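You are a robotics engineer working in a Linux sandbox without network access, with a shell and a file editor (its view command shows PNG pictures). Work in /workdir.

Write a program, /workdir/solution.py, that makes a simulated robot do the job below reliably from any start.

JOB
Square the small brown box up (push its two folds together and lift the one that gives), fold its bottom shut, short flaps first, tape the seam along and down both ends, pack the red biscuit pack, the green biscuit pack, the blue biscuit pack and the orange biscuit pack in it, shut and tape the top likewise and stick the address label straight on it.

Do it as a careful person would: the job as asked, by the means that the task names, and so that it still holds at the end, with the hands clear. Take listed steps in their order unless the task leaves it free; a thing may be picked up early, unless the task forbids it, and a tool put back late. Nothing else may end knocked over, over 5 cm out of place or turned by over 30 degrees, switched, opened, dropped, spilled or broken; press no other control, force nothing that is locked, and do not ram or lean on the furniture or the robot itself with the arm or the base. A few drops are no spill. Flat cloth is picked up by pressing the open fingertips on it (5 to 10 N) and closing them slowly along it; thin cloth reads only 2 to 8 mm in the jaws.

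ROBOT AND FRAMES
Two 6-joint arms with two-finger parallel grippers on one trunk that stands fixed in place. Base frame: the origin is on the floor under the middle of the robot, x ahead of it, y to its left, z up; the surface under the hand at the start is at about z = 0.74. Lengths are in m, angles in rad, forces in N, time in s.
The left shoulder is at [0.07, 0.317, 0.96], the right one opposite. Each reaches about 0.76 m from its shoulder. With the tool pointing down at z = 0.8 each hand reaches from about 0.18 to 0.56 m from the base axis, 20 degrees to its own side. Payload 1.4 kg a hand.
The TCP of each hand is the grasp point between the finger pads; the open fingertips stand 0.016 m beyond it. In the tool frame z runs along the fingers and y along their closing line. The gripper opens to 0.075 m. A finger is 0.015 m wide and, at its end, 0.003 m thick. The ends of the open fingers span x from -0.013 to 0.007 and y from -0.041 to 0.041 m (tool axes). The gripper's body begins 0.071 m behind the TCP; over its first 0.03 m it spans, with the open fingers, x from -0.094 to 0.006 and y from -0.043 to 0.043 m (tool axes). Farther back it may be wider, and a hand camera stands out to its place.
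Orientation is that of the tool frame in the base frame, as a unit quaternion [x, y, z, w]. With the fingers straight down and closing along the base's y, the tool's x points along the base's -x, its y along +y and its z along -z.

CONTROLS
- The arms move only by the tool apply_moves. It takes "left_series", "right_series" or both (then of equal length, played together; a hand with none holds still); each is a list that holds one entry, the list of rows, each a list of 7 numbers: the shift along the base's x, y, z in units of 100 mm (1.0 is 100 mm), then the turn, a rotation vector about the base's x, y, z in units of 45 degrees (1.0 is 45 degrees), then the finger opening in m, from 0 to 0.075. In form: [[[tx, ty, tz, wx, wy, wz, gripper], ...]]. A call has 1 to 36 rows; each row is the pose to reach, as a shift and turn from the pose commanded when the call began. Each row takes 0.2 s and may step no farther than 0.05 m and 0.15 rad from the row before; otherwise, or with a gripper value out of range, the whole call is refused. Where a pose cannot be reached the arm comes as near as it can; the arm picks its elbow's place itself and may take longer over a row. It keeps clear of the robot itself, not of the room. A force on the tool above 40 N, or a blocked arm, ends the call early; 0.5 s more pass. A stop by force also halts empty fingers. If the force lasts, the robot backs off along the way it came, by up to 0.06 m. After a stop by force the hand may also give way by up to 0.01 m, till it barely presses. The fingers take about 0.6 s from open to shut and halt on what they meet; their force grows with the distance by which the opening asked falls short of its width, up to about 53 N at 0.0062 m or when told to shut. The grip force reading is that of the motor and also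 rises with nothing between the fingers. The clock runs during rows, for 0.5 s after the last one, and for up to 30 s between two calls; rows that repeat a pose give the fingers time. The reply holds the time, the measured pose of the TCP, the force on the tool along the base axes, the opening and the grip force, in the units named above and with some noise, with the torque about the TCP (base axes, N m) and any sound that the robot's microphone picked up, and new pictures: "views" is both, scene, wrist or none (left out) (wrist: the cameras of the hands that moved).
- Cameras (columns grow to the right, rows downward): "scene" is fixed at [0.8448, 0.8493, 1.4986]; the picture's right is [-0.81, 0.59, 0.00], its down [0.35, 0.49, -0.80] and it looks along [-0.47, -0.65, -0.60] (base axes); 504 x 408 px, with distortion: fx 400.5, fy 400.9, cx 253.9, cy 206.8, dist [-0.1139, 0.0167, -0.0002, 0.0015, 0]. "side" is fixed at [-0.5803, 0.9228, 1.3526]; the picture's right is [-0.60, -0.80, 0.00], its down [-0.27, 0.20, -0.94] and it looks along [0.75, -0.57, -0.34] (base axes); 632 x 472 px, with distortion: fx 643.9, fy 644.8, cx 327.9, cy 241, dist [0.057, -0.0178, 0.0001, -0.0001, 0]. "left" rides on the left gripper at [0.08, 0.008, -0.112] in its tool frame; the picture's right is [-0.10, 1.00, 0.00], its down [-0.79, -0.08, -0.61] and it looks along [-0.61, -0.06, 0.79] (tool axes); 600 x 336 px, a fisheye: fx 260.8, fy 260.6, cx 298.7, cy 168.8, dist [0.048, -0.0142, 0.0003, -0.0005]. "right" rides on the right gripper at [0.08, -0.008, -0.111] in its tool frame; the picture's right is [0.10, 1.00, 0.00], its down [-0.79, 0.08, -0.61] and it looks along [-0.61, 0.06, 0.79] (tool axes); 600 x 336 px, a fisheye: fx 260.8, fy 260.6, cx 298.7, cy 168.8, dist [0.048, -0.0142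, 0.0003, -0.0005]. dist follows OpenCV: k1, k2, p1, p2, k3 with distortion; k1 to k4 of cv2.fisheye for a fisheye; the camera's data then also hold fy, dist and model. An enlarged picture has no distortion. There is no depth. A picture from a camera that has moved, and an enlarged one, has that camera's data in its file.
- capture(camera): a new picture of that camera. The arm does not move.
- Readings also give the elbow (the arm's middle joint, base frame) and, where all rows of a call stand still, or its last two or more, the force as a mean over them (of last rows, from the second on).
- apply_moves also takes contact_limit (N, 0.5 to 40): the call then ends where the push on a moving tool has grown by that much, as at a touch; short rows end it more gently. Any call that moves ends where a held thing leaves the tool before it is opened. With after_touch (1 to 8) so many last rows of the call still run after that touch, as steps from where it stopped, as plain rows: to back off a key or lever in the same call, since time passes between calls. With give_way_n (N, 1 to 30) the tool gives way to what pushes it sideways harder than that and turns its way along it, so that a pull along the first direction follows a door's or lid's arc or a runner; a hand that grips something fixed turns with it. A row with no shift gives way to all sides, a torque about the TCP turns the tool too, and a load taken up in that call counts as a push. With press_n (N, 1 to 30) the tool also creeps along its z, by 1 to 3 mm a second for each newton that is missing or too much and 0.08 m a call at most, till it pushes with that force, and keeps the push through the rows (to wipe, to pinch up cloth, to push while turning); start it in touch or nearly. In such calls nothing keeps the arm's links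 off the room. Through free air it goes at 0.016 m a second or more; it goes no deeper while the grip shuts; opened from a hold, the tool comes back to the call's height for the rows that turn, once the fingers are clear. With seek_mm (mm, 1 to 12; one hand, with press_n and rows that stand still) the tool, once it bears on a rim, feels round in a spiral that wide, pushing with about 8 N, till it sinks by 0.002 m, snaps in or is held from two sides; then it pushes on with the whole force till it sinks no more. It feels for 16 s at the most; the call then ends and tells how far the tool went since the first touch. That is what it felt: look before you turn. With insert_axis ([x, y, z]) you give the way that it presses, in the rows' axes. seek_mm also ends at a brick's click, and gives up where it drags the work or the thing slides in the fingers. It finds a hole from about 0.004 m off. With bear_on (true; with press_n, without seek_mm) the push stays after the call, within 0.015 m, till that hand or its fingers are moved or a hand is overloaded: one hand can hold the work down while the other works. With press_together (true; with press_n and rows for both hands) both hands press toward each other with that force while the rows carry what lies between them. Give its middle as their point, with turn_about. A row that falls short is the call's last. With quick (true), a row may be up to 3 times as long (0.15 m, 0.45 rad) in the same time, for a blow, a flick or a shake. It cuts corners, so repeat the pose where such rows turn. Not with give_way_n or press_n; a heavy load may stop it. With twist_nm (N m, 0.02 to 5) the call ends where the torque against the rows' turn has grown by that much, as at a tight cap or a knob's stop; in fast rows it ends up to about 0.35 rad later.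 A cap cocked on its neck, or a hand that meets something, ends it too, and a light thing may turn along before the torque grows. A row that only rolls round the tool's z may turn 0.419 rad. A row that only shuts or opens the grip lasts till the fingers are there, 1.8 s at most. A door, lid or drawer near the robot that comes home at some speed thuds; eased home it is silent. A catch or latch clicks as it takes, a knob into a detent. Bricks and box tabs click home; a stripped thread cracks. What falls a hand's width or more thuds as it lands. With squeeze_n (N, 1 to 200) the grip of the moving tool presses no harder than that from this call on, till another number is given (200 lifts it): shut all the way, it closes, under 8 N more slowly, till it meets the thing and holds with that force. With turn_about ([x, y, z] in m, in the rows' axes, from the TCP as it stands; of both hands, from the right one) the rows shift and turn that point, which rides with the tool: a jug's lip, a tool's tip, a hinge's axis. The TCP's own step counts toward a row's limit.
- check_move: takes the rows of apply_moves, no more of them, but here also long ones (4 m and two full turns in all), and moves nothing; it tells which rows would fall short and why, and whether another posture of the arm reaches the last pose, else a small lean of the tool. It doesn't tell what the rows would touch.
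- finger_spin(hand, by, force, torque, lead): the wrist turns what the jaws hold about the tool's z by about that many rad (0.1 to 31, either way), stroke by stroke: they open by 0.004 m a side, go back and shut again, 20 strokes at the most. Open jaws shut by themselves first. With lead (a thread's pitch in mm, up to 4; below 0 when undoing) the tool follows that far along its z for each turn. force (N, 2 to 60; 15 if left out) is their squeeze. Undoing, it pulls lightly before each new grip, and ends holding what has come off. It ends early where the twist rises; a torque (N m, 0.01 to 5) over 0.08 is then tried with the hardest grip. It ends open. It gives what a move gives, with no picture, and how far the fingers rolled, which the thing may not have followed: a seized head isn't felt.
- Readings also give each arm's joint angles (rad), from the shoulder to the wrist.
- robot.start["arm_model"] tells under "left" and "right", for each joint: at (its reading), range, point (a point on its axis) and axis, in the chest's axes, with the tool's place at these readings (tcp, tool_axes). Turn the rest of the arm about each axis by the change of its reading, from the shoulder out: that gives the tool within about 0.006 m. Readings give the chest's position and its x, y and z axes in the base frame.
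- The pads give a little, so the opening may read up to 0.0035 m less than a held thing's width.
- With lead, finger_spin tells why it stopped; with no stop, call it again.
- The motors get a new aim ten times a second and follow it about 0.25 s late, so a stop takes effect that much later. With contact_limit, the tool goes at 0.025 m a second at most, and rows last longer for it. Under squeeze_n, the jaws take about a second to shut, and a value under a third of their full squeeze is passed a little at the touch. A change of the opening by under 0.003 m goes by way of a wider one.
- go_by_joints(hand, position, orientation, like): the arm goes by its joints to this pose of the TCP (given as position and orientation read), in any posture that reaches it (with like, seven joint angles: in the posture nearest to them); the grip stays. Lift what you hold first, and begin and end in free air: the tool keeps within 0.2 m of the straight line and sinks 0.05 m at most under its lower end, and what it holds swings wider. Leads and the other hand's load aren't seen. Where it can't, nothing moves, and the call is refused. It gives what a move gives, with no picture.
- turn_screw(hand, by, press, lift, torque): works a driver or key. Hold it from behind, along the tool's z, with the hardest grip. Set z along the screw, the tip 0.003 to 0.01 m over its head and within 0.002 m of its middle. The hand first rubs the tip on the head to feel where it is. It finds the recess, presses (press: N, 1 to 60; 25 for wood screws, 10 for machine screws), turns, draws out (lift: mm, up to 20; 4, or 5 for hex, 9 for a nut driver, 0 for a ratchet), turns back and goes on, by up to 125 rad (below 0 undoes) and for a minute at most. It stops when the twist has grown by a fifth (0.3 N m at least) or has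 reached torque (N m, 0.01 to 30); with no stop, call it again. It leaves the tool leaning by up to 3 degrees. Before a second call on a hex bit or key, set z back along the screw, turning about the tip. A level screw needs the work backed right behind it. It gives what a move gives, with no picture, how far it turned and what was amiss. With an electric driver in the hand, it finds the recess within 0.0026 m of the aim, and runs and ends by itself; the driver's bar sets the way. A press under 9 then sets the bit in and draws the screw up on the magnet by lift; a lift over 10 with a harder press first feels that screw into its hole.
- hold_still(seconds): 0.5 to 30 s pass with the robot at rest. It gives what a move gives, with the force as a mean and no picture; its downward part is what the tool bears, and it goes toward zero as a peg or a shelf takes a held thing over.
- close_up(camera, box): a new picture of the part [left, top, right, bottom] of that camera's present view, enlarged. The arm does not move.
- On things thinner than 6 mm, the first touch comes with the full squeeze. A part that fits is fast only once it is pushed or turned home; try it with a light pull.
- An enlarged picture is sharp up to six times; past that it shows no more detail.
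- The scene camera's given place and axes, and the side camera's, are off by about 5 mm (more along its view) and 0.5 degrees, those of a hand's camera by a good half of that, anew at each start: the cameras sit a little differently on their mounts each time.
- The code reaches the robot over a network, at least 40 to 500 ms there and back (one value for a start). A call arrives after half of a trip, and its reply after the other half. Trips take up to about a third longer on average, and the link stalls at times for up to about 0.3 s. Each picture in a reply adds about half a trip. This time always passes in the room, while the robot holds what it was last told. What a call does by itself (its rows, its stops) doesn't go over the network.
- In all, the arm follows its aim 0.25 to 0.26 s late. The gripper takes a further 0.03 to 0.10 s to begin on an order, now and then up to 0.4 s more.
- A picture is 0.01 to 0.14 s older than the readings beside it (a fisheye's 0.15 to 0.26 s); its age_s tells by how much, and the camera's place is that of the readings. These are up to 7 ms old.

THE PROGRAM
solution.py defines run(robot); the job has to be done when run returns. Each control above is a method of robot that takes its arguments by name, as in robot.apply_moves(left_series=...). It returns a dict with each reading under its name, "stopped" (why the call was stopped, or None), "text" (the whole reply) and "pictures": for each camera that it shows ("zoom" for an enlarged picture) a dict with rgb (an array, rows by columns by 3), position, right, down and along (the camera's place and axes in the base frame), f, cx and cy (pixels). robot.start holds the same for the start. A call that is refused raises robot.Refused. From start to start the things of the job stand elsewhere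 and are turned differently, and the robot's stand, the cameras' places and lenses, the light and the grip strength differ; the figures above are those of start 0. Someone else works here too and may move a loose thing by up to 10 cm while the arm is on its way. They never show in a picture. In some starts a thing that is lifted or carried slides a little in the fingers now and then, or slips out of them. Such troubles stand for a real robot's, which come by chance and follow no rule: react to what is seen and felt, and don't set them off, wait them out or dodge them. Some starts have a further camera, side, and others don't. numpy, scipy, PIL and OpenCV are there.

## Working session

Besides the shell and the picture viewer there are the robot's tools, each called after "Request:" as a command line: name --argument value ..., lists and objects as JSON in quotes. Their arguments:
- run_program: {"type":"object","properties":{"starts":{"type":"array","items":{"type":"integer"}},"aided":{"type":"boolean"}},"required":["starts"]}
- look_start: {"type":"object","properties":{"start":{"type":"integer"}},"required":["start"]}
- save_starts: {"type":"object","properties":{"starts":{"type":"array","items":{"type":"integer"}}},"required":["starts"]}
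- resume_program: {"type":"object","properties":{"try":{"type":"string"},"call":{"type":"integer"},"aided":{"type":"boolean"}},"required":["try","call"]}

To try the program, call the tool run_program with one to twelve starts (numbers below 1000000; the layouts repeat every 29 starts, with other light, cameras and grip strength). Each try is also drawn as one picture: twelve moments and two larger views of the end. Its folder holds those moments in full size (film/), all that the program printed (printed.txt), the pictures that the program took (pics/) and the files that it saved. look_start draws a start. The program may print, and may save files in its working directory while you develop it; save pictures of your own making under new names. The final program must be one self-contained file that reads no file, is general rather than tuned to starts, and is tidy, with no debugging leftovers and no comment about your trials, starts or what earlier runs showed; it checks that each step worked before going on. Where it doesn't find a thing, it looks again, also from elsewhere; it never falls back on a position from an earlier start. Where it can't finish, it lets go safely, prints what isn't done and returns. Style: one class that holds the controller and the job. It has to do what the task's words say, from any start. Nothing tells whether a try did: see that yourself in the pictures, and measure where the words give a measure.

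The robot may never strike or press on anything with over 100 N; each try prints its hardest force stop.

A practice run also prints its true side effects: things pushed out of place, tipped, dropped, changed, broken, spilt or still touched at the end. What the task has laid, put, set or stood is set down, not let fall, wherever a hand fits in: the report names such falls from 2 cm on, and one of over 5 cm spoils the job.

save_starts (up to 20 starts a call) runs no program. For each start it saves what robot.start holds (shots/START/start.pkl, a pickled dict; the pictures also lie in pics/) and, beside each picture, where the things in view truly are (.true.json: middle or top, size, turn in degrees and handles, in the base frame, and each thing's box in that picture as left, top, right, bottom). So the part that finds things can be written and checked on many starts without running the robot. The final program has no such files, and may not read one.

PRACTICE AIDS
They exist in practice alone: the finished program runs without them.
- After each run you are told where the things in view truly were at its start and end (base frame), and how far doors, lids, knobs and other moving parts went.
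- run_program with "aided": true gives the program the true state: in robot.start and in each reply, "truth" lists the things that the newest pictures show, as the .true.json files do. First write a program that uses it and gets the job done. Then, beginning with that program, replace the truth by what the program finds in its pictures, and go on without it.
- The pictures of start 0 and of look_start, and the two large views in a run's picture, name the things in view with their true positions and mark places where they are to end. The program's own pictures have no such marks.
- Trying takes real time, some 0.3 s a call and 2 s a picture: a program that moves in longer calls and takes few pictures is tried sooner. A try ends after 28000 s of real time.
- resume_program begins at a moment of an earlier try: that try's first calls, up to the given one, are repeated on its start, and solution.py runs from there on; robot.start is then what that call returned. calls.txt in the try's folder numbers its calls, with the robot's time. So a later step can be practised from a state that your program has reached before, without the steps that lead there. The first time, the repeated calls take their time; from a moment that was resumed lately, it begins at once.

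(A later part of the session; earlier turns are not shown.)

```bash
cd /workdir && cat src/80_pack.py src/90_run.py; cat dev.py
```

```text
    # ------------------------------------------------------------------ packing

    def end_grasp(self, name, side):
        """The grasp by one end, with which the hand stays in the middle of the box."""
        height = self.shapes[name][0][1][2] / 2 - 0.001
        return (np.array([0, -0.041, height]), aim(-90, -6)) if side > 0 else (np.array([0, 0.039, height]), aim(-90, 3))

    def suits(self, name, p, axes, opening=0.072, gap=0.001, margin=0.1):
        """Whether the left hand reaches this pose at a pack, with room round it."""
        q, inside = self.inverse(self.left, p, axes)
        return inside > margin and q[2] > 0.5 + margin and self.room(self.body(self.left, q, opening), name) > gap

    def pick_grasp(self, name, side):
        """Choose a grasp that is within reach and has room. Gives the opening and whether it is by that end, or None."""
        left, (middle, frame) = self.left, self.placed(name)
        slanted = [by_tip(ry(lean) @ aim(-90, tilt), np.array([0, 0.0007 * tilt, 0.003]))
                   for lean, tilt in sorted(product(range(-20, 21, 5), range(-40, 41, 10)),
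                                            key=lambda pair: 4 * abs(pair[0]) + abs(pair[1]))]
        ends = [self.end_grasp(name, end) for end in (side, -side)]
        for spare, gap in ((0.022, 0.001), (0.012, -0.003)):
            opening = self.shapes[name][0][1][0] + spare
            for i, left.grasp in enumerate(ends[:1] + slanted + ends[1:]):
                for turn in (0, 180):
                    if self.suits(name, *self.carrying(left, middle, frame @ rz(turn)), opening, gap):
                        self.things[name] = self.things[name] @ rz(turn)
                        return opening, i == 0
        return None

    def grab_pack(self, name, side):
        """Take a pack from the table or out of the box. Gives whether it is held by its end."""
        left, in_box = self.left, norm((self.known[name][:3] - self.rim) * FLAT) < 0.14

        def choice():
            chosen = self.pick_grasp(name, side)
            if not chosen:
                raise RuntimeError(f"the {name} pack is out of reach")
            return chosen

        def above(height):
            opening = choice()[0]
            p, axes = self.carrying(left, *self.placed(name))
            self.swing(left, *self.easy(left, p + height * UP, axes), opening)

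        for height in (0.19, 0.1) if in_box else (0.11, 0.05):
            self.come_to(name, ("left",), lambda: above(height))
        by_end = choice()[1]
        self.close_on(left, name, 0.033, 0.06, 25)
        self.grasped(left, name, 0.9)
        p, axes = left.aim[:2]
        self.go(left, (p + 0.04 * UP,), self.easy(left, p + (0.2 if in_box else 0.08) * UP, axes))
        return by_end

    def bring_near(self, name, side):
        """Set the held pack down on a free spot at which the arm reaches its end."""
        left, (board, board_axes), (start, frame) = self.left, self.placed("pack board"), self.carried(self.left)
        margins = {"box": 0.13, "pack board": 0.06, **{other: 0.085 for other in self.PACKS if other != name}}
        spots = np.array(list(product(np.arange(self.known["tape board"][0] - 0.14, 0.5, 0.01),
                                      np.arange(0.22, 0.6, 0.01), [0.74 + self.shapes[name][0][1][2] / 2])))
        spots[:, 2] += 0.008 * (np.abs((spots - board) @ board_axes)[:, :2] < [0.1, 0.14]).all(1)
        free = np.min([norm((self.outline(self.solids(other, self.known))[0] - spots[:, None])[..., :2]).min(1) - margin
                       for other, margin in margins.items()], 0)
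        end = SimpleNamespace(grasp=self.end_grasp(name, side))
        for spot in spots[np.argsort(norm(spots - start) - 10 * np.minimum(free, 0.02))[:200]]:
            for yaw in heading(frame[:, 0]) + np.array([0, -30, 30, -60, 60]):
                if self.suits(name, *self.carrying(left, spot, rz(yaw))) and any(
                        self.suits(name, *self.carrying(end, spot, rz(yaw + turn)), gap=0.008, margin=0.25)
                        for turn in (0, 180)):
                    self.go(left, self.easy(left, *self.carrying(left, spot * FLAT + start[2] * UP, rz(yaw))),
                            *[self.carrying(left, spot + height * UP, rz(yaw)) for height in (0.02, 0)], step=0.015)
                    self.let_go(left, 0.068)
                    self.go(left, self.easy(left, left.aim[0] + 0.1 * UP, left.aim[1]))
                    return self.expect(name, spot, yaw)
        raise RuntimeError(f"there is no spot to take the {name} pack anew")

    def packed(self, name):
        """Whether all of the pack lies in the box, under its flaps."""
        points = (self.outline(self.solids(name, self.known))[0] - self.rim) @ self.frame
        return bool((np.abs(points[:, :2]) < [0.085, 0.12]).all() and points[:, 2].max() < -0.008)

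    def stays_packed(self, name):
        """After a mishap: a pack that lies in the box is taken out once and set down anew, if the fingers fit in."""
        self.retaken += [name] * self.packed(name)
        return self.packed(name) and (self.retaken.count(name) > 1 or not self.pick_grasp(name, 1))

    def seek_pack(self, name, near):
        """Find a pack that has slipped: flat, on its side or leaning, on the table or in the box."""
        def guess(size, floor, lean):
            self.shapes[name] = [((0, 0, 0), size)]
            self.expect(name, near * FLAT + (floor + size[2] / 2) * UP,
                        spread=(0.008, 0.008, 0.0008 * lean, 3, lean, lean))

        flat, on_side = (0.05, 0.098, 0.038), (0.038, 0.098, 0.05)
        guesses = [partial(guess, *state) for state in ((flat, 0.745, 6), (on_side, 0.745, 6), (flat, 0.77, 18))]
        over = np.array([min(near[0], 0.45), near[1], 0.97])
        for view in ((over, aim(-60, 0)), (self.rim * FLAT + [0, 0.01, 0.97], aim(-90, 0)), self.watch(self.left)):
            self.swing(self.left, *self.easy(self.left, *view), 0.072)
            if self.choose(self.shots((*self.fixed, "left", "right"), near * FLAT + 0.77 * UP, 0.25),
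                           name, guesses, 0.2, 90) is not None:
                return
        raise RuntimeError(f"cannot find the {name} pack")

    def pack(self, name, far, side):
        """Set a pack in the box, in the far or near row, at the left (1) or right (-1) end."""
        left, lean = self.left, -15 if far else 3
        x, y, y_in = 0.035 if far else -0.021, 0.056 if side > 0 else -0.052, 0.045 if side > 0 else -0.042

        def at(x, y, z, lean=lean):
            return self.easy(left, *self.carrying(left, self.rim * FLAT + self.frame @ [x, y, z], self.frame @ ry(lean)))

        def beside():
            self.take_frame()
            self.swing(left, *at(0, 0.21, 0.97, 0))

        self.take_frame()
        if not self.grab_pack(name, side):
            self.bring_near(name, side)
            if not self.grab_pack(name, side):
                raise RuntimeError(f"cannot take the {name} pack by its end")
        self.go(left, self.easy(left, left.aim[0] * FLAT + 0.98 * UP, left.aim[1]))
        self.come_to("box", ("scene", "right"), beside)
        self.take_frame()
        self.check_grasp(left, name, ("left",))
        width, length, height = self.shapes[name][0][1]
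        others = [(self.outline(self.solids(other, self.known))[0] - self.rim * FLAT) @ self.frame
                  for other in self.PACKS if other != name]
        floor = max(points[(np.abs(points[:, :2] - [x, y]) < [width / 2 - 0.008, length / 2 - 0.008]).all(1), 2]
                    .max(initial=0.747) for points in others)
        low = floor + 0.002 + height / 2 * cos(lean) + width / 2 * abs(sin(lean))
        self.go(left, at(0, y_in, 0.96, 0), at(0, y_in, 0.92, 0), at(0.4 * x, y_in, 0.85), at(x, y_in, max(0.82, low)),
                at(x, y, max(0.8, low)), step=0.015)
        self.go(left, at(x, y, low), step=0.01, hold=1)
        self.let_go(left, width + 0.009)
        self.go(left, at(x, y - 0.004 * side, low + 0.04), at(0.3 * x, y_in, 0.87, lean / 2), at(0, y_in, 0.95, 0),
                step=0.015)
        place = self.rim * FLAT + self.frame @ [x, y, floor + height / 2]
        self.expect(name, place, heading(self.frame[:, 0]), spread=(0.006, 0.004, 0.003, 4, 3, 3))
        if not self.glance(name, ("scene", "left")):
            self.seek_pack(name, place)
        if not self.packed(name):
            raise RuntimeError(f"the {name} pack does not lie in the box")

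    # ------------------------------------------------------------------ the label

    @staticmethod
    def level(tip, yaw, pitch=28):
        """The right hand on its side, with its fingers over and under a level edge."""
        z, x = rz(yaw) @ ry(pitch) @ EX, -rz(yaw) @ EY
        return tip - 0.016 * z - 0.002 * x, np.column_stack([x, np.cross(z, x), z])

    def take_label(self):
        """Pinch the label's free end and peel it off the feeder."""
        right = self.right

        def at(ahead, up, pitch=28):
            middle, frame = self.placed("feeder")
            return self.level(middle + frame @ [ahead - 0.047, 0, up - 0.001], self.known["feeder"][3], pitch)

        self.swing(self.left, np.array([0.31, 0.42, 1.0]), aim(-50, 25))
        self.swing(right, *at(-0.04, 0.07), 0.034)
        self.come_to("feeder", ("right",), lambda: self.go(right, at(-0.04, 0.03), at(-0.03, 0.005)))
        self.go(right, at(-0.012, 0), at(0, 0), step=0.008, hold=1)
        self.go(right, (None, None, 0), hold=5, squeeze_n=20)
        self.go(right, at(0.003, 0.015), step=0.005, hold=2)
        if self.width(right) > 0.002:
            self.go(right, at(0, 0), (None, None, 0.034), hold=2)
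            raise RuntimeError("the fingers met the feeder")
        self.go(right, at(0.005, 0.05), at(0.015, 0.09), step=0.008)
        self.go(right, at(0.015, 0.15, 15), step=0.012)

    def stick_label(self):
        """Set the label's free end on the box and lower the rest, along the seam and beside it."""
        right = self.right

        def at(angle, up=0.0, back=0.0):
            ahead = -self.frame[:, 1]
            end = self.rim + self.frame @ [-0.028, -0.057, self.CARD]
            tip = end + 0.102 * (sin(angle) * UP - cos(angle) * ahead) + up * UP - back * ahead
            return self.level(tip, heading(ahead))

        def above():
            self.take_frame()
            self.swing(right, *at(41, 0.04), turn=4.6, step=0.025)

        self.come_to("box", ("scene", "left"), above)
        self.take_frame()
        self.go(right, at(41, 0.02), at(41), *[at(angle) for angle in (30, 20, 10, 2)], step=0.006)
        self.go(right, (*at(2, 0.005), 0.01), hold=2)
        self.go(right, at(2, 0.006, 0.015), at(2, 0.008, 0.04), step=0.005)
        self.go(right, at(2, 0.06, 0.05))

    def is_labelled(self):
        self.expect("label", self.rim + self.frame @ [-0.028, 0, 0.003], heading(self.frame[:, 1]),
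                    spread=(0.008, 0.008, 0.002, 4, 1, 1))
        return self.glance("label", radius=0.04)

    def label(self):
        self.take_label()
        self.stick_label()
        if not self.is_labelled():
            raise RuntimeError("the label is not on the box")

    def press_label(self):
        """Press the label on with the fingertips, and take the hands away."""
        right, (middle, frame) = self.right, self.placed("label")
        axes = rz(heading(-self.frame[:, 1])) @ aim(0, 12)
        for along in (-0.04, 0, 0.04):
            p = by_tip(axes, middle + along * frame[:, 0])[0]
            self.go(right, (p + 0.02 * UP, axes, 0.04))
            self.go(right, (p,), (p, None, None, -5 * UP), step=0.008, hold=2)
            self.go(right, (p + 0.02 * UP, None, None, ZERO))
        self.stand_back()
        if abs(wrap(heading(frame[:, 0]) - heading(self.frame[:, 1]))) > 8:
            print("Not done: the label is on the box, but not straight.")

    # ------------------------------------------------------------------ the job

    def recover(self, arms):
        """Get these hands empty and clear, and find again what has slipped out of them."""
        self.call("hold_still", seconds=0.6)
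        lost = []
        for arm in arms:
            if arm.load and self.width(arm) < 0.01:
                lost.append((arm.holds, self.carried(arm)[0]))
                arm.load, arm.lever = None, ZERO
        if self.right.load:
            self.stow_gun()
        self.stand_back(arms)
        for name, near in lost:
            if name == "gun":
                self.seek_gun(near)
            else:
                self.seek_pack(name, near)
        if self.left.load:
            self.bring_near(self.left.holds, 1)

    def attempt(self, step, done=None, arms=None):
        """Do a step. After a mishap recover, look whether it is done all the same, and try again."""
        for tries in range(4):
            try:
                if tries:
                    self.recover(arms or self.arms)
                    if done and done():
                        return
                return step()
            except (RuntimeError, self.robot.Refused) as trouble:
                self.report(trouble)
        raise RuntimeError("giving up after four tries")

    def report(self, trouble):
        print("Trouble:", trouble)

    def tasks(self):
        """What is to be done, the step that does it, and the look that tells whether a second try is needed."""
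        def shut(part):
            return [(f"fold the short {part} flaps", self.fold_shorts, self.review_flaps),
                    (f"shut and tape the {part}", self.seal, self.is_sealed)]

        return [("find the things", self.calibrate),
                ("square the box up", self.square, partial(self.has_become, "flat", "tube")),
                ("stand it on end", self.stand_up, partial(self.has_become, "tube", "standing")),
                ("lay the tape gun ready", self.turn_gun),
                *shut("bottom"),
                ("lay the box down", self.lay_down, partial(self.has_become, "shut", "lying")),
                ("set it upright", self.set_upright, partial(self.has_become, "lying", "upright")),
                *[(f"pack the {place[0]} pack", partial(self.pack, *place), partial(self.stays_packed, place[0]))
                  for place in zip(self.PACKS, (True, True, False, False), (1, -1, 1, -1))],
                *shut("top"),
                ("put the tape gun back", self.return_gun),
                ("turn the box for the label", partial(self.turn_box, 85, 0.06), self.review_flaps),
                ("stick the label on", self.label, self.is_labelled),
                ("press the label on", self.press_label)]

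    def run(self):
        tasks = self.tasks()
        try:
            while tasks:
                self.attempt(*tasks[0][1:])
                tasks.pop(0)
        except RuntimeError:
            print("Not done:", "; ".join(task[0] for task in tasks))
            with suppress(RuntimeError, self.robot.Refused):
                self.recover(self.arms)
            with suppress(RuntimeError, self.robot.Refused):
                if self.gun_home:
                    self.return_gun()
                self.stand_back()


def run(robot):
    Packer(robot).run()
"""development wrapper: log, truth, saved pictures, checkpoints"""
import sys,os,pickle,builtins,json,time,traceback,copy
sys.path.insert(0,'/workdir')
import numpy as np,cv2
from packer import *
np.set_printoptions(precision=3,suppress=True,linewidth=200)
N='small brown box'
def log(*a):
    with open('log.txt','a') as f:builtins.print(*a,file=f)
def pack_shot(sh):
    d={k:v for k,v in sh.items() if k not in('rgb','work')};d['png']=cv2.imencode('.png',sh['rgb'])[1];return d
def unpack_shot(d):
    d=dict(d);d['rgb']=cv2.imdecode(d.pop('png'),1);return d
def records(f):
    with open(f,'rb') as f:
        while True:
            try:yield pickle.load(f)
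            except EOFError:return
def kabsch(A,B):
    a,b=A.mean(0),B.mean(0);U,S,V=np.linalg.svd((B-b).T@(A-a));R=U@np.diag([1,1,np.linalg.det(U@V)])@V
    return R,b-R@a
def r0(v,k=1):return '['+' '.join(f'{x*k:.0f}' for x in v)+']'
def r1(v,k=1):return '['+' '.join(f'{x*k:.1f}' for x in v)+']'
def true_box(T):
    th=[(180-v['now'] if 'back' in n else v['now']) for n,v in T.items() if n.endswith(' wall')]
    th=th[0] if th else 90
    e=np.array([cos(th),sin(th),0]);n=np.array([sin(th),-cos(th),0])
    W={'front':-.075*e-.00175*EY,'back':.075*e+.00175*EY,'right':.11*EX+.00175*n,'left':-.11*EX-.00175*n};A=[];B=[]
    for w,c in W.items():
        k=N if w=='front' else f'{N} {w} wall'
        if k in T:A.append(c);B.append(T[k]['centre'])
        for f,sg in(('bottom',1),('top',-1)):
            k=f'{N} {w} {f} flap'
            if k in T:A.append(c+sg*UP*(.048 if w in('front','back') else .0445));B.append(T[k]['pivot'])
    if len(A)<3:return None
    R,c=kabsch(np.array(A),np.array(B))
    return c,R,th,' '.join(f"{n[16].upper()}{n.split()[4][0]}={v['now']:.0f}" for n,v in sorted(T.items()) if n.endswith('flap'))
TRUE={'gun':'red tape gun','feeder':'address label','label':'address label',**{c:c+' biscuit pack' for c in Packer.PACKS}}
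class Dev(Packer):
    n=0;verbose=True;spy=();R0=None;side=False
    def __init__(s,robot,resume=None):
        if resume:
            d=[d for d in records(f'/workdir/runs/{resume[0]}/ckpt.pkl') if d['n']==resume[1]][-1]
            s.shapes=dict(s.SHAPES);s.heard=[];s.retaken=[];s.__dict__.update(d);s.robot=robot;s.reply=robot.start;s.fresh={}
        else:
            s.T={t['name']:t for t in robot.start.get('truth') or []};s.fresh={};super().__init__(robot)
    def checkpoint(s):
        with open('ckpt.pkl','ab') as f:pickle.dump(dict({k:v for k,v in s.__dict__.items() if k not in('robot','fresh')},n=s.n),f)
    def call(s,control,**k):
        r=super().call(control,**k);s.n+=1
        if control not in('capture','close_up'):s.fresh={}
        if r.get('truth'):s.fresh.update({t['name']:t for t in r['truth']});s.T.update(s.fresh)
        extra=[l for l in r['text'].split('\n') if l and not l.startswith(('time','left_','right_','chest','left joints','right joints','stops so far'))]
        if extra and control not in('capture','close_up'):log(f'  [{s.n}] TEXT',str(extra)[:230])
        return r
    def picture(s,*a,**k):
        sh=super().picture(*a,**k);sh['n']=s.n
        with open('shots.pkl','ab') as f:pickle.dump((pack_shot(sh),s.fresh),f)
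        return sh
    def versus(s,name):
        k=s.known[name];t=s.fresh.get(TRUE.get(name,name))
        if name=='box':
            b=true_box(s.fresh);me=f'at {r0(k[:3],1e3)} ypr {r0(k[3:6])} rack {k[6]:.0f} up {r0(k[7:11])}'
            if not b:return me
            return f'{me} | err {r0(k[:3]-b[0],1e3)} yaw {wrap(k[3]-heading(b[1][:,0])-90,180):.1f} th {b[2]:.0f} {b[3]}'
        me=f'at {r0(k[:3],1e3)} ypr {r0(k[3:6])}'
        if not t:return me
        p,R=s.placed(name)
        if name=='gun':
            H=np.array(t['handles'][0]);return f'{me} | err {r1(p-H,1e3)} c {r1((t["centre"]-p)@R,1e3)}'
        return f'{me} | err {r1(p-t["centre"],1e3)} yaw {wrap(heading(R[:,0])-t["yaw"]-90*(name!="pack board"),180):.1f} tilt {t.get("tilt")}'
    def find(s,shots,name,*a,**k):
        before=(dict(s.known),s.doubt.copy(),dict(s.things));t=time.process_time();s.best=0
        r=super().find(shots,name,*a,**k)
        with open('finds.pkl','ab') as f:pickle.dump(dict(n=s.n,name=name,shots=[x['n'] for x in shots],a=a,before=before,known=s.known,slots=s.slots,things=dict(s.things),r=r),f)
        log(f'  [{s.n}] find {name} {"".join(x["name"][0] for x in shots)} {r:.2f}'+('' if r else f' (best {s.best:.2f})')+f' {time.process_time()-t:.0f}s',s.versus(name))
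        return r
    def fit(s,shots,names,least=0):
        r=super().fit(shots,names,least);s.best=max(getattr(s,'best',0),r)
        if len(names)>1:log(f'  [{s.n}] fit {shots[0]["name"]} {r:.2f}')
        return r
    def move(s,left=None,right=None,**k):
        try:super().move(left,right,**k)
        finally:
            f=next(f for f in reversed(traceback.extract_stack()[:-1]) if f.name not in('move','go','both','swing','<lambda>'))
            o=[]
            for a,w in zip(s.arms,(left,right)):
                if w is not None:
                    p,R=s.pose(a);m=s.inverse(a,*a.aim[:2])[1]
                    o.append(f'{a.name[0].upper()} {r0(p,1e3)} e{r0(p-a.aim[0],1e3)} {norm(turn_of(R@a.aim[1].T)):.0f}° w{s.width(a)*1e3:.0f} F{r0(s.reply[a.name+"_contact_force"])}'+(f' m{m:.2f}' if m<.03 else ''))
            if f.name in s.spy:
                s.picture('scene',s.known['box'][:3],.25)
                if 'side' in s.fixed and s.side:s.picture('side',s.known['box'][:3],.25)
                b=true_box(s.fresh)
                if b:o.append(f'| {r0(b[0],1e3)} th {b[2]:.0f} R {r0(turn_of(b[1]@s.R0.T)) if s.R0 is not None else ""}');s.R0=b[1] if s.R0 is None else s.R0
            with open('moves.txt','a') as g:builtins.print(f'[{s.n}] {f.name}:{f.lineno}',*o,file=g)
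        if s.drops:
            key=(s.stage,f.name);s.seen=dict(s.seen);s.seen[key]=s.seen.get(key,0)+any(a.load is not None and w is not None for a,w in zip(s.arms,(left,right)))
            if key+(s.seen[key],) in s.drops:
                s.drops=[d for d in s.drops if d!=key+(s.seen[key],)];a=s.left if s.left.load else s.right
                s.call('apply_moves',**{a.name+'_series':[[[0]*6+[.075]]*5+[[0]*7]*5]});raise RuntimeError('injected drop')
    drops=();seen={};fakes={}
    def come_to(s,name,*a):
        if (s.stage,name) in s.fakes:
            s.fakes=dict(s.fakes);d=s.fakes.pop((s.stage,name));s.known=dict(s.known);v=s.known[name].copy();v[[0,1,3]]+=d;s.known[name]=v;log('  fake',name,d)
        super().come_to(name,*a)
    def seam_covered(s):
        r=super().seam_covered();log('  seam',r,'taped',s.taped,''.join(x[0] for x in s.heard));return r
    stage=0;troubles=0;limit=5
    def report(s,e):
        tb=[f'{f.name}:{f.lineno}' for f in traceback.extract_tb(e.__traceback__)][1:]
        log(f'RETRY [{s.n}]',str(e)[:70],' '.join(tb[:4]));s.troubles+=1;s.checkpoint()
        if s.troubles>s.limit:raise Exception('too much trouble')
    def dev_run(s,until=99,first=None):
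        tasks=s.tasks()
        try:
            if first:first()
            while s.stage<min(len(tasks),until):
                s.checkpoint();log(f'== {s.stage} {tasks[s.stage][0]} call {s.n} t={s.reply["time"]:.0f}')
                s.attempt(*tasks[s.stage][1:]);s.stage+=1
            s.checkpoint();log(f'== end call {s.n} t={s.reply["time"]:.0f}')
        except Exception as e:
            log('FAILED',repr(e),[f'{f.name}:{f.lineno}' for f in traceback.extract_tb(e.__traceback__)][1:]);print('FAILED',repr(e))
            s.checkpoint()
            for c in s.fixed:s.picture(c,s.known['box'][:3] if 'box' in s.known else None,.3)
    leave=()
    def fetch_gun(s):
        s.checkpoint();log(f'  -- fetch_gun call {s.n}')
        if s.stage in s.leave:s.leave=();log('  injected stand_back');s.stand_back()
        super().fetch_gun()
    def tape_seam(s):s.checkpoint();log(f'  -- tape_seam call {s.n}');super().tape_seam()
    def roll(s,along,height,steep,force=(0,0),*a,**k):
        r=super().roll(along,height,steep,force,*a,**k)
        with open('roll.txt','a') as g:builtins.print(f'[{s.n}] want {along*1e3:.0f} {height*1e3:.0f} s{steep} F{force} got {r0(r,1e3)} miss {r0(s.miss,1e3)}',[l for l in s.reply['text'].split('\n') if 'heard' in l] or '',file=g)
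        if s.stuck and s.stuck[0]==s.stage and force==s.stuck[1] and along>s.stuck[2]:s.stuck=None;raise RuntimeError('injected stuck')
        return r
    def layout(s):
        import glob
        for f in glob.glob('/workdir/runs/069*/ckpt.pkl')+glob.glob('/workdir/runs/071*/ckpt.pkl'):
            T=next(records(f))['T']
            if N in T and N in s.T and norm(np.array(T[N]['centre'])-s.T[N]['centre'])<.004:return int(f.split('start')[1].split('/')[0])%29
    stuck=None;corner=False
    def fold_shorts(s):
        if s.corner:
            s.corner=False;m,F=s.placed('gun');hub=m+F@[.131,.028,.025];sh=np.array([s.known['feeder'][0]-.058-m[0],0,0]);log('  injected corner',sh)
            at=lambda k,up,f=0:(*s.easy(s.right,*by_tip(aim(heading(hub-[.06,-.3,0]),20),hub+k*sh+up*UP)),0,f*(.7*unit(sh)-UP))
            s.swing(s.right,*at(0,.09)[:3]);s.go(s.right,at(0,.02),at(0,0),at(0,-.003,8),at(1,-.003,8),at(1,0),at(1,.09),step=.01);s.swing(s.right,*s.watch(s.right))
        super().fold_shorts()
```

```bash
cd /workdir && cat runs/073_start47/log.txt | cut -c1-220; cat runs/073_start47/moves.txt | tail -40 | cut -c1-200
```

```text
layout 18
== 0 find the things call 0 t=0
  [4] find gun s 0.00 (best 0.48) 3s at [390 -300 777] ypr [5 0 0] | err [28.0 -102.0 0.0] c [74.8 120.9 0.0]
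  [11] find gun sslr 0.82 22s at [360 -204 777] ypr [7 -0 -0] | err [-2.3 -5.9 -0.0] c [97.3 19.6 0.0]
  [13] find feeder s 0.91 1s at [499 -339 823] ypr [0 -0 0] | err [-1.3 -3.7 -0.0] yaw 0.3 tilt 0
  [13] find tape board s 0.94 0s at [454 -257 744] ypr [0 -0 -0] | err [-1.3 -2.3 -0.0] yaw 0.1 tilt 0
  [15] find box s 0.60 9s at [364 124 746] ypr [-179 0 -0] rack -88 up [0 -0 0 0]
  [17] find red s 0.81 1s at [466 515 767] ypr [15 0 0] | err [-4.2 0.1 0.0] yaw 1.2 tilt 0
  [17] find green s 0.82 1s at [556 545 767] ypr [17 0 -0] | err [-4.9 0.4 0.0] yaw -0.1 tilt 0
  [17] find blue s 0.83 1s at [420 650 767] ypr [19 0 -0] | err [-4.7 -0.6 -0.0] yaw -1.1 tilt 0
  [17] find orange s 0.61 1s at [524 651 767] ypr [24 0 0] | err [8.2 -30.0 -0.0] yaw 1.2 tilt 0
  [17] find pack board s 0.93 0s at [489 599 744] ypr [19 0 0]
  [20] fit left 0.77
  [23] fit left 0.76
  [27] fit left 0.73
  [30] fit left 0.81
  [34] fit left 0.73
  [38] fit right 0.75
  [41] fit right 0.75
  [45] fit right 0.60
  [48] fit right 0.80
  [52] fit right 0.66
== 1 square the box up call 53 t=121
  [58] find box slr 0.70 5s at [438 130 745] ypr [-179 0 1] rack -89 up [-0 -0 -0 0] | err [-6 0 -1] yaw 0.7 th 2 Bb=0 Bt=0 Fb=0 Ft=0 Lb=0 Lt=0 Rb=-0
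  [63] find box slr 0.69 5s at [438 130 745] ypr [-180 0 1] rack -89 up [-1 -0 -0 0] | err [-7 0 -1] yaw 0.4 th 2 Bb=0 Bt=0 Fb=0 Ft=0 Lb=0 Lt=0 Rb=-0
  [72] find box slr 0.59 5s at [359 153 746] ypr [-135 -0 0] rack -89 up [0 0 0 -0] | err [-5 2 -0] yaw -0.2 th 2 Bb=0 Bt=0 Fb=0 Ft=0 Lb=0 Lt=0 Rb=0
  [81] find box slr 0.57 4s at [274 150 746] ypr [-97 -0 -0] rack -88 up [-0 0 -0 -0] | err [-73 8 -0] yaw 0.4 th 2 Bb=0 Bt=0 Fb=0 Ft=0 Lb=0 Lt=-0 Rb=-0
  [86] find box slr 0.61 5s at [276 150 746] ypr [-97 0 0] rack -89 up [-1 1 -0 -0] | err [-71 8 -1] yaw 0.2 th 2 Bb=0 Bt=0 Fb=0 Ft=0 Lb=0 Lt=-0 Rb=-0
  [88] TEXT ["right hand out of reach, approached as far as the arm can: row 4 (row 4: the arm would meet the robot's body; short by 0.014 m and 0.0 rad)"]
RETRY [88] a pose is out of reach square:892 slide:886 drag:866 both:311
  [100] find box sslr 0.57 4s at [347 140 746] ypr [-96 0 1] rack -88 up [0 0 0 -0] | err [2 -1 -0] yaw 0.7 th 2 Bt=0 Ft=-0 Lb=0 Lt=0 Rt=-0
  [100] find box sslr 0.00 (best 0.51) 4s at [276 150 817] ypr [-97 0 0] rack -12 up [0 0 0 0] | err [-70 9 71] yaw 0.0 th 2 Bt=0 Ft=-0 Lb=0 Lt=0 Rt=-0
  [105] find box slr 0.56 2s at [273 150 746] ypr [-97 0 1] rack -88 up [-0 0 -0 -0] | err [-72 9 -0] yaw 0.6 th 2 Bb=0 Bt=0 Fb=-0 Ft=-0 Lb=0 Lt=0 Rb=-0 Rt=-0
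  [110] find box slr 0.61 3s at [274 150 746] ypr [-97 0 1] rack -88 up [-1 1 -1 -0] | err [-71 9 -0] yaw 0.2 th 2 Bb=0 Bt=0 Fb=-0 Ft=-0 Lb=0 Lt=0 Rb=-0
  [112] TEXT ["right hand out of reach, approached as far as the arm can: row 3 (row 3: the arm would meet the robot's body; short by 0.005 m and 0.0 rad)"]
RETRY [112] a pose is out of reach square:892 slide:886 drag:866 both:311
  [124] find box sslr 0.60 4s at [346 140 746] ypr [-96 0 1] rack -88 up [0 0 0 -0] | err [1 -1 -0] yaw 0.7 th 2 Bt=0 Ft=0 Lb=0 Lt=0 Rt=-0
  [124] find box sslr 0.00 (best 0.52) 4s at [274 150 817] ypr [-97 0 0] rack -12 up [0 0 0 0] | err [-71 9 71] yaw 0.1 th 2 Bt=0 Ft=0 Lb=0 Lt=0 Rt=-0
  [129] find box slr 0.58 3s at [407 135 747] ypr [-96 0 1] rack -88 up [-1 -0 0 0] | err [61 -7 0] yaw 0.6 th 2 Bb=0 Bt=0 Fb=-0 Ft=0 Lb=0 Lt=0 Rb=-0 Rt=-0
  [134] find box slr 0.63 3s at [492 122 747] ypr [-97 0 1] rack -88 up [-1 -0 0 0] | err [146 -19 0] yaw 0.3 th 2 Bb=0 Bt=0 Fb=-0 Ft=0 Lb=0 Lt=0 Rb=-0 Rt=-0
  [139] find box slr 0.00 (best 0.51) 3s at [492 122 747] ypr [-97 0 1] rack -88 up [-1 -0 0 0] | err [146 -19 0] yaw 0.3 th 2 Bb=0 Bt=0 Fb=-0 Ft=0 Lt=0 Rb=-0 Rt=-0
  [144] find box lrss 0.00 (best 0.55) 3s at [492 122 747] ypr [-97 0 1] rack -88 up [-1 -0 0 0] | err [146 -19 0] yaw 0.3 th 2 Bb=0 Bt=0 Fb=-0 Ft=0 Lt=0 Rb=-0 Rt=-0
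  [155] find box sslr 0.63 16s at [489 123 746] ypr [-97 0 0] rack -87 up [-0 1 0 0] | err [143 -18 0] yaw 0.5 th 2 Bt=0 Ft=0 Lb=0 Lt=0 Rt=-0
  [160] find box slr 0.00 (best 0.53) 3s at [489 123 746] ypr [-97 0 0] rack -87 up [-0 1 0 0] | err [143 -18 0] yaw 0.4 th 2 Bb=0 Bt=0 Fb=-0 Ft=0 Lt=0 Rb=-0 Rt=-0
  [165] find box lrss 0.55 3s at [490 124 747] ypr [-97 0 0] rack -88 up [-1 1 0 0] | err [145 -17 0] yaw 0.2 th 2 Bb=0 Bt=0 Fb=-0 Ft=0 Lt=0 Rb=-0 Rt=-0
  [174] find box slr 0.00 (best 0.48) 3s at [355 163 746] ypr [-47 0 0] rack -88 up [0 0 0 0] | err [99 34 -0] yaw 27.6 th 2 Bb=0 Bt=0 Fb=-0 Ft=0 Lb=0 Rb=0 Rt=-0
  [179] find box lrss 0.00 (best 0.44) 4s at [355 163 746] ypr [-47 0 0] rack -88 up [0 0 0 0] | err [99 34 -0] yaw 27.6 th 2 Bb=0 Bt=0 Fb=-0 Ft=0 Lb=0 Rb=0 Rt=-0
  [190] find box sslr 0.00 (best 0.52) 16s at [355 163 746] ypr [-47 0 0] rack -88 up [0 0 0 0] | err [99 34 -0] yaw 27.5 th 2 Bb=0 Bt=0 Ft=0 Lt=0 Rb=0 Rt=-0
RETRY [190] cannot find the box square:892 slide:876 come_to:106 come_to:697
  [202] find box sslr 0.00 (best 0.51) 4s at [355 163 746] ypr [-47 0 0] rack -88 up [0 0 0 0] | err [99 34 -0] yaw 27.5 th 2 Bb=0 Bt=0 Ft=0 Lt=0 Rb=0 Rt=-0
  [202] find box sslr 0.00 (best 0.41) 4s at [355 163 817] ypr [-47 0 0] rack -12 up [0 0 0 0] | err [99 34 71] yaw 27.5 th 2 Bb=0 Bt=0 Ft=0 Lt=0 Rb=0 Rt=-0
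  [207] find box sslr 0.00 (best 0.54) 18s at [355 163 746] ypr [-47 0 0] rack -88 up [0 0 0 0] | err [99 34 -0] yaw 27.5 th 2 Bb=0 Bt=0 Ft=0 Lt=0 Rb=0 Rt=-0
  [207] find box sslr 0.00 (best 0.45) 16s at [355 163 817] ypr [-47 0 0] rack -12 up [0 0 0 0] | err [99 34 71] yaw 27.5 th 2 Bb=0 Bt=0 Ft=0 Lt=0 Rb=0 Rt=-0
RETRY [207] cannot find the box has_become:802 review:799
FAILED RuntimeError('giving up after four tries') ['attempt:1654']
[74] drag:866 L [395 238 768] e[-3 2 8] 1° w0 F[-1 -1 9] R [317 66 770] e[-3 -4 11] 1° w0 F[-1 -2 9]
[75] drag:867 L [325 242 769] e[9 -5 10] 3° w0 F[5 2 8] R [411 91 763] e[17 11 3] 5° w0 F[-4 -3 2] m0.02
[76] drag:868 L [321 248 819] e[5 1 2] 1° w0 F[0 -0 -3] R [401 84 815] e[7 4 -2] 5° w0 F[9 8 -0] m-0.09
[77] come_to:695 L [325 275 851] e[0 -2 -1] 1° w0 F[-6 -2 0] R [322 45 847] e[-3 -4 -5] 1° w0 F[6 5 -1]
[82] come_to:695 L [241 264 850] e[-2 -0 -1] 0° w0 F[5 2 0] R [242 31 845] e[-1 -5 -6] 1° w0 F[6 4 -2]
[87] drag:865 L [314 235 807] e[-1 1 -1] 1° w0 F[-5 2 1] R [234 63 804] e[-2 -4 -3] 1° w0 F[1 -0 4]
[88] drag:866 L [310 236 769] e[0 0 0] 0° w0 F[1 1 13] R [235 65 772] e[0 0 0] 0° w0 F[1 -1 3]
[90] stand_back:776 L [314 245 942] e[0 3 -18] 2° w0 F[-1 -1 -4]
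[91] stand_back:776 R [233 58 951] e[2 0 -9] 1° w0 F[0 -0 -4]
[92] stand_back:778 L [274 261 983] e[-6 1 -17] 1° w0 F[2 -1 3]
[94] stand_back:778 R [275 -259 990] e[-5 1 -10] 3° w0 F[3 1 3]
[101] come_to:695 L [319 254 851] e[2 -0 -1] 1° w0 F[-6 -0 -1] R [318 25 851] e[0 -2 -1] 1° w0 F[-5 -5 -1]
[106] come_to:695 L [238 262 849] e[-5 -2 -3] 1° w0 F[3 -2 0] R [241 32 849] e[-2 -4 -3] 1° w0 F[4 5 -1]
[111] drag:865 L [312 235 808] e[-1 1 0] 1° w0 F[-6 2 1] R [237 65 805] e[2 -2 -2] 0° w0 F[0 -1 4]
[112] drag:866 L [308 236 770] e[0 0 0] 0° w0 F[0 1 4] R [235 63 773] e[0 0 0] 0° w0 F[1 0 2]
[114] stand_back:776 L [315 245 953] e[3 3 -7] 2° w0 F[0 -0 -2]
[115] stand_back:776 R [231 58 953] e[-0 1 -7] 1° w0 F[-0 0 -3]
[116] stand_back:778 L [277 263 993] e[-3 3 -7] 1° w0 F[2 -1 3]
[118] stand_back:778 R [273 -259 992] e[-7 1 -8] 1° w0 F[3 2 2]
[125] come_to:695 L [317 256 850] e[1 2 -2] 1° w0 F[-6 -2 -0] R [316 24 854] e[0 -3 2] 1° w0 F[-5 -5 -1]
[130] come_to:695 L [377 248 852] e[0 -0 -0] 1° w0 F[-7 1 0] R [378 20 854] e[1 -0 1] 1° w0 F[-8 -5 -0]
[135] come_to:695 L [460 235 855] e[-2 -1 3] 1° w0 F[-10 2 -1] R [463 7 859] e[1 -2 7] 1° w0 F[-7 -4 -1]
[145] stand_back:776 L [464 244 963] e[2 0 3] 1° w0 F[-10 -2 -2]
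[146] stand_back:776 R [464 0 953] e[3 -0 -7] 0° w0 F[1 1 -0]
[147] stand_back:778 L [279 260 1000] e[-1 -0 -0] 1° w0 F[1 1 3]
[149] stand_back:778 R [277 -262 999] e[-3 -2 -1] 1° w0 F[1 1 3]
[156] come_to:695 L [457 235 852] e[-2 -2 0] 1° w0 F[-10 -1 -2] R [460 11 856] e[1 2 4] 1° w0 F[-10 -6 -1]
[166] drag:865 L [541 205 810] e[12 -3 3] 4° w0 F[-12 2 -1] m-0.01 R [447 38 797] e[-5 -2 -10] 1° w0 F[10 7 -2]
[167] drag:866 L [530 207 770] e[1 -1 10] 1° w0 F[-1 0 7] R [451 41 767] e[-1 1 7] 1° w0 F[-1 -3 5]
[168] drag:867 L [321 246 767] e[5 -1 8] 1° w0 F[5 0 8] R [382 94 767] e[-12 14 8] 3° w0 F[-5 -5 2] m0.02
[169] drag:868 L [322 248 819] e[6 2 2] 1° w0 F[0 0 -3] R [391 90 823] e[-3 10 5] 5° w0 F[6 6 1] m-0.09
[170] come_to:695 L [327 275 853] e[2 -3 1] 1° w0 F[-6 -2 1] R [321 43 846] e[-4 -6 -6] 2° w0 F[6 4 0]
[180] stand_back:776 L [326 284 960] e[1 -1 -0] 1° w0 F[-0 -1 -3]
[181] stand_back:776 R [330 40 954] e[5 -1 -6] 1° w0 F[-2 0 -3]
[182] stand_back:778 L [280 260 1000] e[-0 0 0] 0° w0 F[2 1 4]
[184] stand_back:778 R [280 -262 999] e[0 -2 -1] 1° w0 F[4 2 4]
[192] stand_back:776 L [267 268 1030] e[-2 0 3] 1° w0 F[-0 -2 -4]
[193] stand_back:776 R [269 -266 1031] e[-1 1 4] 1° w0 F[-1 3 -3]
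[194] stand_back:778 L [280 260 997] e[-0 0 -3] 1° w0 F[0 2 3]
[196] stand_back:778 R [280 -262 998] e[0 -2 -2] 1° w0 F[-0 -2 3]
```

```bash
cd /workdir && sed -n '/== 1 /,/== 2 /p' runs/073_start45/log.txt | cut -c1-200; cat show.py
```

```text
== 1 square the box up call 44 t=93
  [49] find box slr 0.88 1s at [489 40 746] ypr [85 -0 0] rack -87 up [-1 -0 -1 -0] | err [2 3 -0] yaw -0.3 th 2 Bb=0 Bt=0 Fb=0 Ft=0 Lb=0 Lt=0 Rt=-0
  [58] find box slr 0.91 1s at [365 -41 746] ypr [43 0 0] rack -88 up [0 -0 -0 0] | err [3 3 -0] yaw -0.6 th 2 Bb=0 Bt=0 Fb=0 Ft=-0 Lb=0 Lt=0 Rt=0
  [67] find box slr 0.85 1s at [365 -32 746] ypr [13 0 0] rack -88 up [-0 0 -0 0] | err [2 2 -0] yaw -0.4 th 2 Bb=0 Bt=0 Fb=0 Ft=0 Lb=0 Lt=0 Rt=0
  [72] find box slr 0.91 1s at [365 -31 746] ypr [13 0 0] rack -88 up [-0 -0 0 0] | err [2 3 -0] yaw -0.4 th 2 Bb=0 Bt=0 Fb=0 Ft=0 Lb=0 Lt=0 Rt=0
  [81] find box slr 0.90 1s at [364 -30 746] ypr [12 0 0] rack -88 up [0 -0 -0 0] | err [2 3 -0] yaw -0.4 th 2 Bb=0 Bt=0 Fb=0 Ft=0 Lb=0 Lt=0 Rt=0
  [86] find box slr 0.92 1s at [364 -30 746] ypr [12 0 0] rack -88 up [0 -0 -0 0] | err [1 4 -0] yaw -0.3 th 2 Bb=0 Bt=0 Fb=0 Ft=0 Lb=0 Lt=0 Rt=0
  [95] find box slr 0.89 1s at [364 -29 746] ypr [11 0 0] rack -88 up [0 -0 -0 0] | err [1 3 -0] yaw -0.4 th 2 Bb=0 Bt=0 Fb=0 Ft=0 Lb=0 Lt=0 Rt=-0
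  [100] find box slr 0.91 1s at [364 -29 746] ypr [11 0 0] rack -88 up [0 -0 -0 0] | err [1 4 -0] yaw -0.4 th 2 Bb=0 Bt=0 Fb=0 Ft=0 Lb=0 Lt=0 Rt=-0
  [109] find box slr 0.92 1s at [364 -26 746] ypr [7 0 0] rack -88 up [0 -0 0 0] | err [1 4 -0] yaw -0.4 th 2 Bb=0 Bt=0 Fb=0 Ft=0 Lb=0 Lt=0 Rt=-0
  [118] find box slr 0.93 1s at [364 -26 746] ypr [7 -0 0] rack -88 up [0 -0 0 0] | err [1 4 -0] yaw -0.4 th 2 Bb=0 Bt=0 Fb=0 Ft=0 Lb=0 Lt=0 Rt=-0
  [127] find box slr 0.93 1s at [363 -26 746] ypr [7 0 0] rack -88 up [0 -0 0 0] | err [1 4 -0] yaw -0.4 th 2 Bb=0 Bt=0 Fb=0 Ft=0 Lb=0 Lt=0 Rt=-0
  [136] find box slr 0.92 1s at [363 -26 746] ypr [7 0 0] rack -88 up [0 -0 0 0] | err [0 4 -0] yaw -0.4 th 2 Bb=0 Bt=0 Fb=0 Ft=0 Lb=0 Lt=0 Rt=-0
  [145] find box slr 0.93 1s at [363 -26 746] ypr [7 0 0] rack -88 up [0 -0 0 0] | err [0 4 -0] yaw -0.5 th 2 Bb=0 Bt=0 Fb=0 Ft=0 Lb=0 Lt=0 Rt=-0
RETRY [149] the blank does not slide into place square:892 slide:888
  [161] find box sslr 0.89 1s at [362 -26 746] ypr [7 -0 0] rack -88 up [0 -0 -0 -0] | err [-0 3 -0] yaw -0.4 th 2 Bb=0 Fb=0 Lb=0 Lt=0 Rb=-0 Rt=-0
  [161] find box sslr 0.00 (best 0.47) 4s at [355 -23 817] ypr [0 0 0] rack -12 up [0 0 0 0] | err [-7 6 71] yaw -7.1 th 2 Bb=0 Fb=0 Lb=0 Lt=0 Rb=-0 Rt=-0
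  [166] find box slr 0.94 1s at [362 -25 746] ypr [7 0 0] rack -88 up [0 -0 -0 -0] | err [-0 4 -0] yaw -0.5 th 2 Bb=0 Bt=0 Fb=0 Ft=0 Lb=0 Lt=0 Rb=-0 Rt=-0
  [175] find box slr 0.92 1s at [362 -25 746] ypr [6 0 0] rack -88 up [0 -0 0 0] | err [-0 4 -0] yaw -0.5 th 2 Bb=0 Bt=0 Fb=0 Ft=0 Lb=0 Lt=0 Rt=-0
  [184] find box slr 0.93 1s at [362 -25 746] ypr [6 0 0] rack -88 up [0 -0 0 0] | err [-0 4 -0] yaw -0.5 th 2 Bb=0 Bt=0 Fb=0 Ft=0 Lb=0 Lt=0 Rt=-0
  [193] find box slr 0.93 1s at [362 -25 746] ypr [6 -0 0] rack -88 up [0 -0 0 0] | err [-0 4 -0] yaw -0.5 th 2 Bb=0 Bt=0 Fb=0 Ft=0 Lb=0 Lt=0 Rt=-0
  [202] find box slr 0.94 1s at [362 -25 746] ypr [6 0 0] rack -88 up [0 -0 0 0] | err [-0 4 -0] yaw -0.6 th 2 Bb=0 Bt=0 Fb=0 Ft=0 Lb=0 Lt=0 Rt=-0
  [211] find box slr 0.92 1s at [361 -25 746] ypr [6 -0 0] rack -88 up [0 -0 0 0] | err [-1 4 -0] yaw -0.6 th 2 Bb=0 Bt=0 Fb=0 Ft=0 Lb=0 Lt=0 Rt=-0
  [220] find box slr 0.93 1s at [361 -25 746] ypr [6 -0 0] rack -88 up [0 -0 0 0] | err [-1 4 -0] yaw -0.7 th 2 Bb=0 Bt=0 Fb=0 Ft=0 Lb=0 Lt=0 Rt=-0
  [229] find box slr 0.92 1s at [361 -25 746] ypr [6 0 0] rack -88 up [0 -0 0 0] | err [-1 4 -0] yaw -0.7 th 2 Bb=0 Bt=0 Fb=0 Ft=0 Lb=0 Lt=0 Rt=-0
  [238] find box slr 0.94 1s at [361 -25 746] ypr [6 0 0] rack -88 up [0 -0 0 0] | err [-1 4 -0] yaw -0.6 th 2 Bb=0 Bt=0 Fb=0 Ft=0 Lb=0 Lt=0 Rt=-0
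  [247] find box slr 0.93 1s at [361 -25 746] ypr [6 0 0] rack -88 up [0 -0 0 0] | err [-1 4 -0] yaw -0.6 th 2 Bb=0 Bt=0 Fb=0 Ft=0 Lb=0 Lt=0 Rt=-0
RETRY [251] the blank does not slide into place square:892 slide:888
  [263] find box sslr 0.89 1s at [360 -25 746] ypr [6 -0 0] rack -88 up [0 -0 -0 -0] | err [-1 4 -0] yaw -0.6 th 2 Bb=0 Fb=0 Lb=0 Lt=0 Rb=-0 Rt=-0
  [263] find box sslr 0.00 (best 0.47) 4s at [355 -23 817] ypr [0 0 0] rack -12 up [0 0 0 0] | err [-6 5 71] yaw -6.5 th 2 Bb=0 Fb=0 Lb=0 Lt=0 Rb=-0 Rt=-0
  [268] find box slr 0.94 1s at [360 -25 746] ypr [6 -0 0] rack -88 up [0 -0 -0 -0] | err [-1 4 -0] yaw -0.6 th 2 Bb=0 Bt=0 Fb=0 Ft=0 Lb=0 Lt=0 Rb=-0 Rt=-0
  [277] find box slr 0.93 1s at [360 -24 746] ypr [6 0 0] rack -88 up [0 -0 0 0] | err [-1 4 -0] yaw -0.6 th 2 Bb=0 Bt=0 Fb=0 Ft=0 Lb=0 Lt=0 Rt=-0
  [286] find box slr 0.93 1s at [360 -24 746] ypr [6 0 0] rack -88 up [0 -0 0 0] | err [-1 4 -0] yaw -0.7 th 2 Bb=0 Bt=0 Fb=0 Ft=0 Lb=0 Lt=0 Rt=-0
  [295] find box slr 0.93 1s at [360 -24 746] ypr [6 -0 0] rack -88 up [0 -0 0 0] | err [-1 4 -0] yaw -0.7 th 2 Bb=0 Bt=0 Fb=0 Ft=0 Lb=0 Lt=0 Rt=-0
  [304] find box slr 0.92 1s at [358 -24 746] ypr [5 0 0] rack -88 up [0 -0 0 0] | err [-1 4 -0] yaw -0.7 th 2 Bb=0 Bt=0 Fb=0 Ft=0 Lb=0 Lt=0 Rt=-0
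  [313] find box slr 0.93 1s at [358 -24 746] ypr [5 -0 0] rack -88 up [0 -0 0 0] | err [-1 4 -0] yaw -0.7 th 2 Bb=0 Bt=0 Fb=0 Ft=0 Lb=0 Lt=0 Rt=-0
  [322] find box slr 0.92 1s at [358 -24 746] ypr [5 0 0] rack -88 up [0 -0 0 0] | err [-2 4 -0] yaw -0.7 th 2 Bb=0 Bt=0 Fb=0 Ft=0 Lb=0 Lt=0 Rt=-0
  [331] find box slr 0.93 1s at [357 -25 746] ypr [4 0 0] rack -88 up [0 -0 0 0] | err [-2 4 -0] yaw -0.9 th 2 Bb=0 Bt=0 Fb=0 Ft=0 Lb=0 Lt=0 Rt=-0
  [340] find box slr 0.92 1s at [357 -25 746] ypr [4 -0 0] rack -88 up [0 -0 0 0] | err [-2 4 -0] yaw -0.8 th 2 Bb=0 Bt=0 Fb=0 Ft=0 Lb=0 Lt=0 Rt=-0
  [349] find box slr 0.93 1s at [357 -25 746] ypr [4 0 0] rack -88 up [0 -0 0 0] | err [-1 4 -0] yaw -0.8 th 2 Bb=0 Bt=0 Fb=0 Ft=0 Lb=0 Lt=0 Rt=-0
RETRY [353] the blank does not slide into place square:892 slide:888
  [365] find box sslr 0.89 1s at [357 -25 746] ypr [4 -0 0] rack -88 up [0 -0 -0 -0] | err [-2 4 -0] yaw -0.7 th 2 Bb=0 Fb=0 Lb=0 Lt=0 Rb=-0 Rt=-0
  [365] find box sslr 0.00 (best 0.46) 5s at [355 -23 817] ypr [0 0 0] rack -12 up [0 0 0 0] | err [-3 5 71] yaw -4.9 th 2 Bb=0 Fb=0 Lb=0 Lt=0 Rb=-0 Rt=-0
  [370] find box slr 0.93 1s at [357 -25 746] ypr [4 -0 0] rack -88 up [0 -0 0 -0] | err [-2 4 -0] yaw -0.7 th 2 Bb=0 Bt=0 Fb=0 Ft=0 Lb=0 Lt=0 Rb=-0 Rt=-0
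  [379] find box slr 0.92 1s at [356 -24 746] ypr [2 0 0] rack -88 up [0 -0 0 0] | err [-2 4 -0] yaw -0.7 th 2 Bb=0 Bt=0 Fb=0 Ft=0 Lb=0 Lt=0 Rt=-0
  [389] find box slr 0.93 1s at [360 -5 763] ypr [0 -0 -2] rack -89 up [-0 0 0 0] | err [-2 5 1] yaw -0.6 th 2 Bb=0 Bt=0 Fb=0 Ft=-0 Lb=0 Lt=0 Rb=0 Rt=0
  [394] find box slr 0.84 1s at [360 -3 766] ypr [0 -0 2] rack -76 up [0 -0 -0 0] | err [-2 7 3] yaw -0.6 th 14 Bt=0 Fb=0 Lb=0 Lt=0 Rb=0 Rt=0
  [405] find box slr 0.87 1s at [367 9 818] ypr [2 -0 -0] rack -7 up [-1 0 0 -0] | err [-3 5 -0] yaw -0.4 th 83 Bb=0 Bt=0 Lb=0 Lt=1 Rb=0 Rt=0
== 2 stand it on end call 405 t=518
"""show.py run n [n..] : overlay of finds at those call numbers (or raw shots with r-prefix)"""
import sys
from ds import *
run=glob.glob(f'/workdir/runs/{sys.argv[1]}*')[0];args=sys.argv[2:]
cols=int(os.environ.get('C',3));w=int(os.environ.get('W',520))
S={a['n']:a for a,T in records(run+'/shots.pkl')};F=list(records(run+'/finds.pkl')) if os.path.exists(run+'/finds.pkl') else []
d=list(records(run+'/ckpt.pkl'))[-1];s=Packer.__new__(Packer);s.shapes=dict(s.SHAPES);s.__dict__.update(d);ims=[]
for a in args:
    if a[0]=='r':ims.append(unpack_shot(S[int(a[1:])])['rgb']);continue
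    if a=='end':ims+=[unpack_shot(S[k])['rgb'] for k in sorted(S)[-len(s.fixed):]];continue
    f=[f for f in F if f['n']==int(a)][-1];s.known,s.things,s.slots=f['known'],f['things'],f['slots']
    ims+=[overlay(s,unpack_shot(S[k]),[f['name']],2) for k in f['shots']]
mont(ims,min(cols,len(ims)),w)
```

```bash
cd /workdir && W=600 python3 show.py 073_start47 15 58 81 100 && ls runs/073_start47 && ls runs/ | grep -i start18
```

```text
calls.txt
ckpt.pkl
film
film.png
finds.pkl
log.txt
moves.txt
pics
printed.txt
shots.pkl
solution.py
071_start18
073_start18
```

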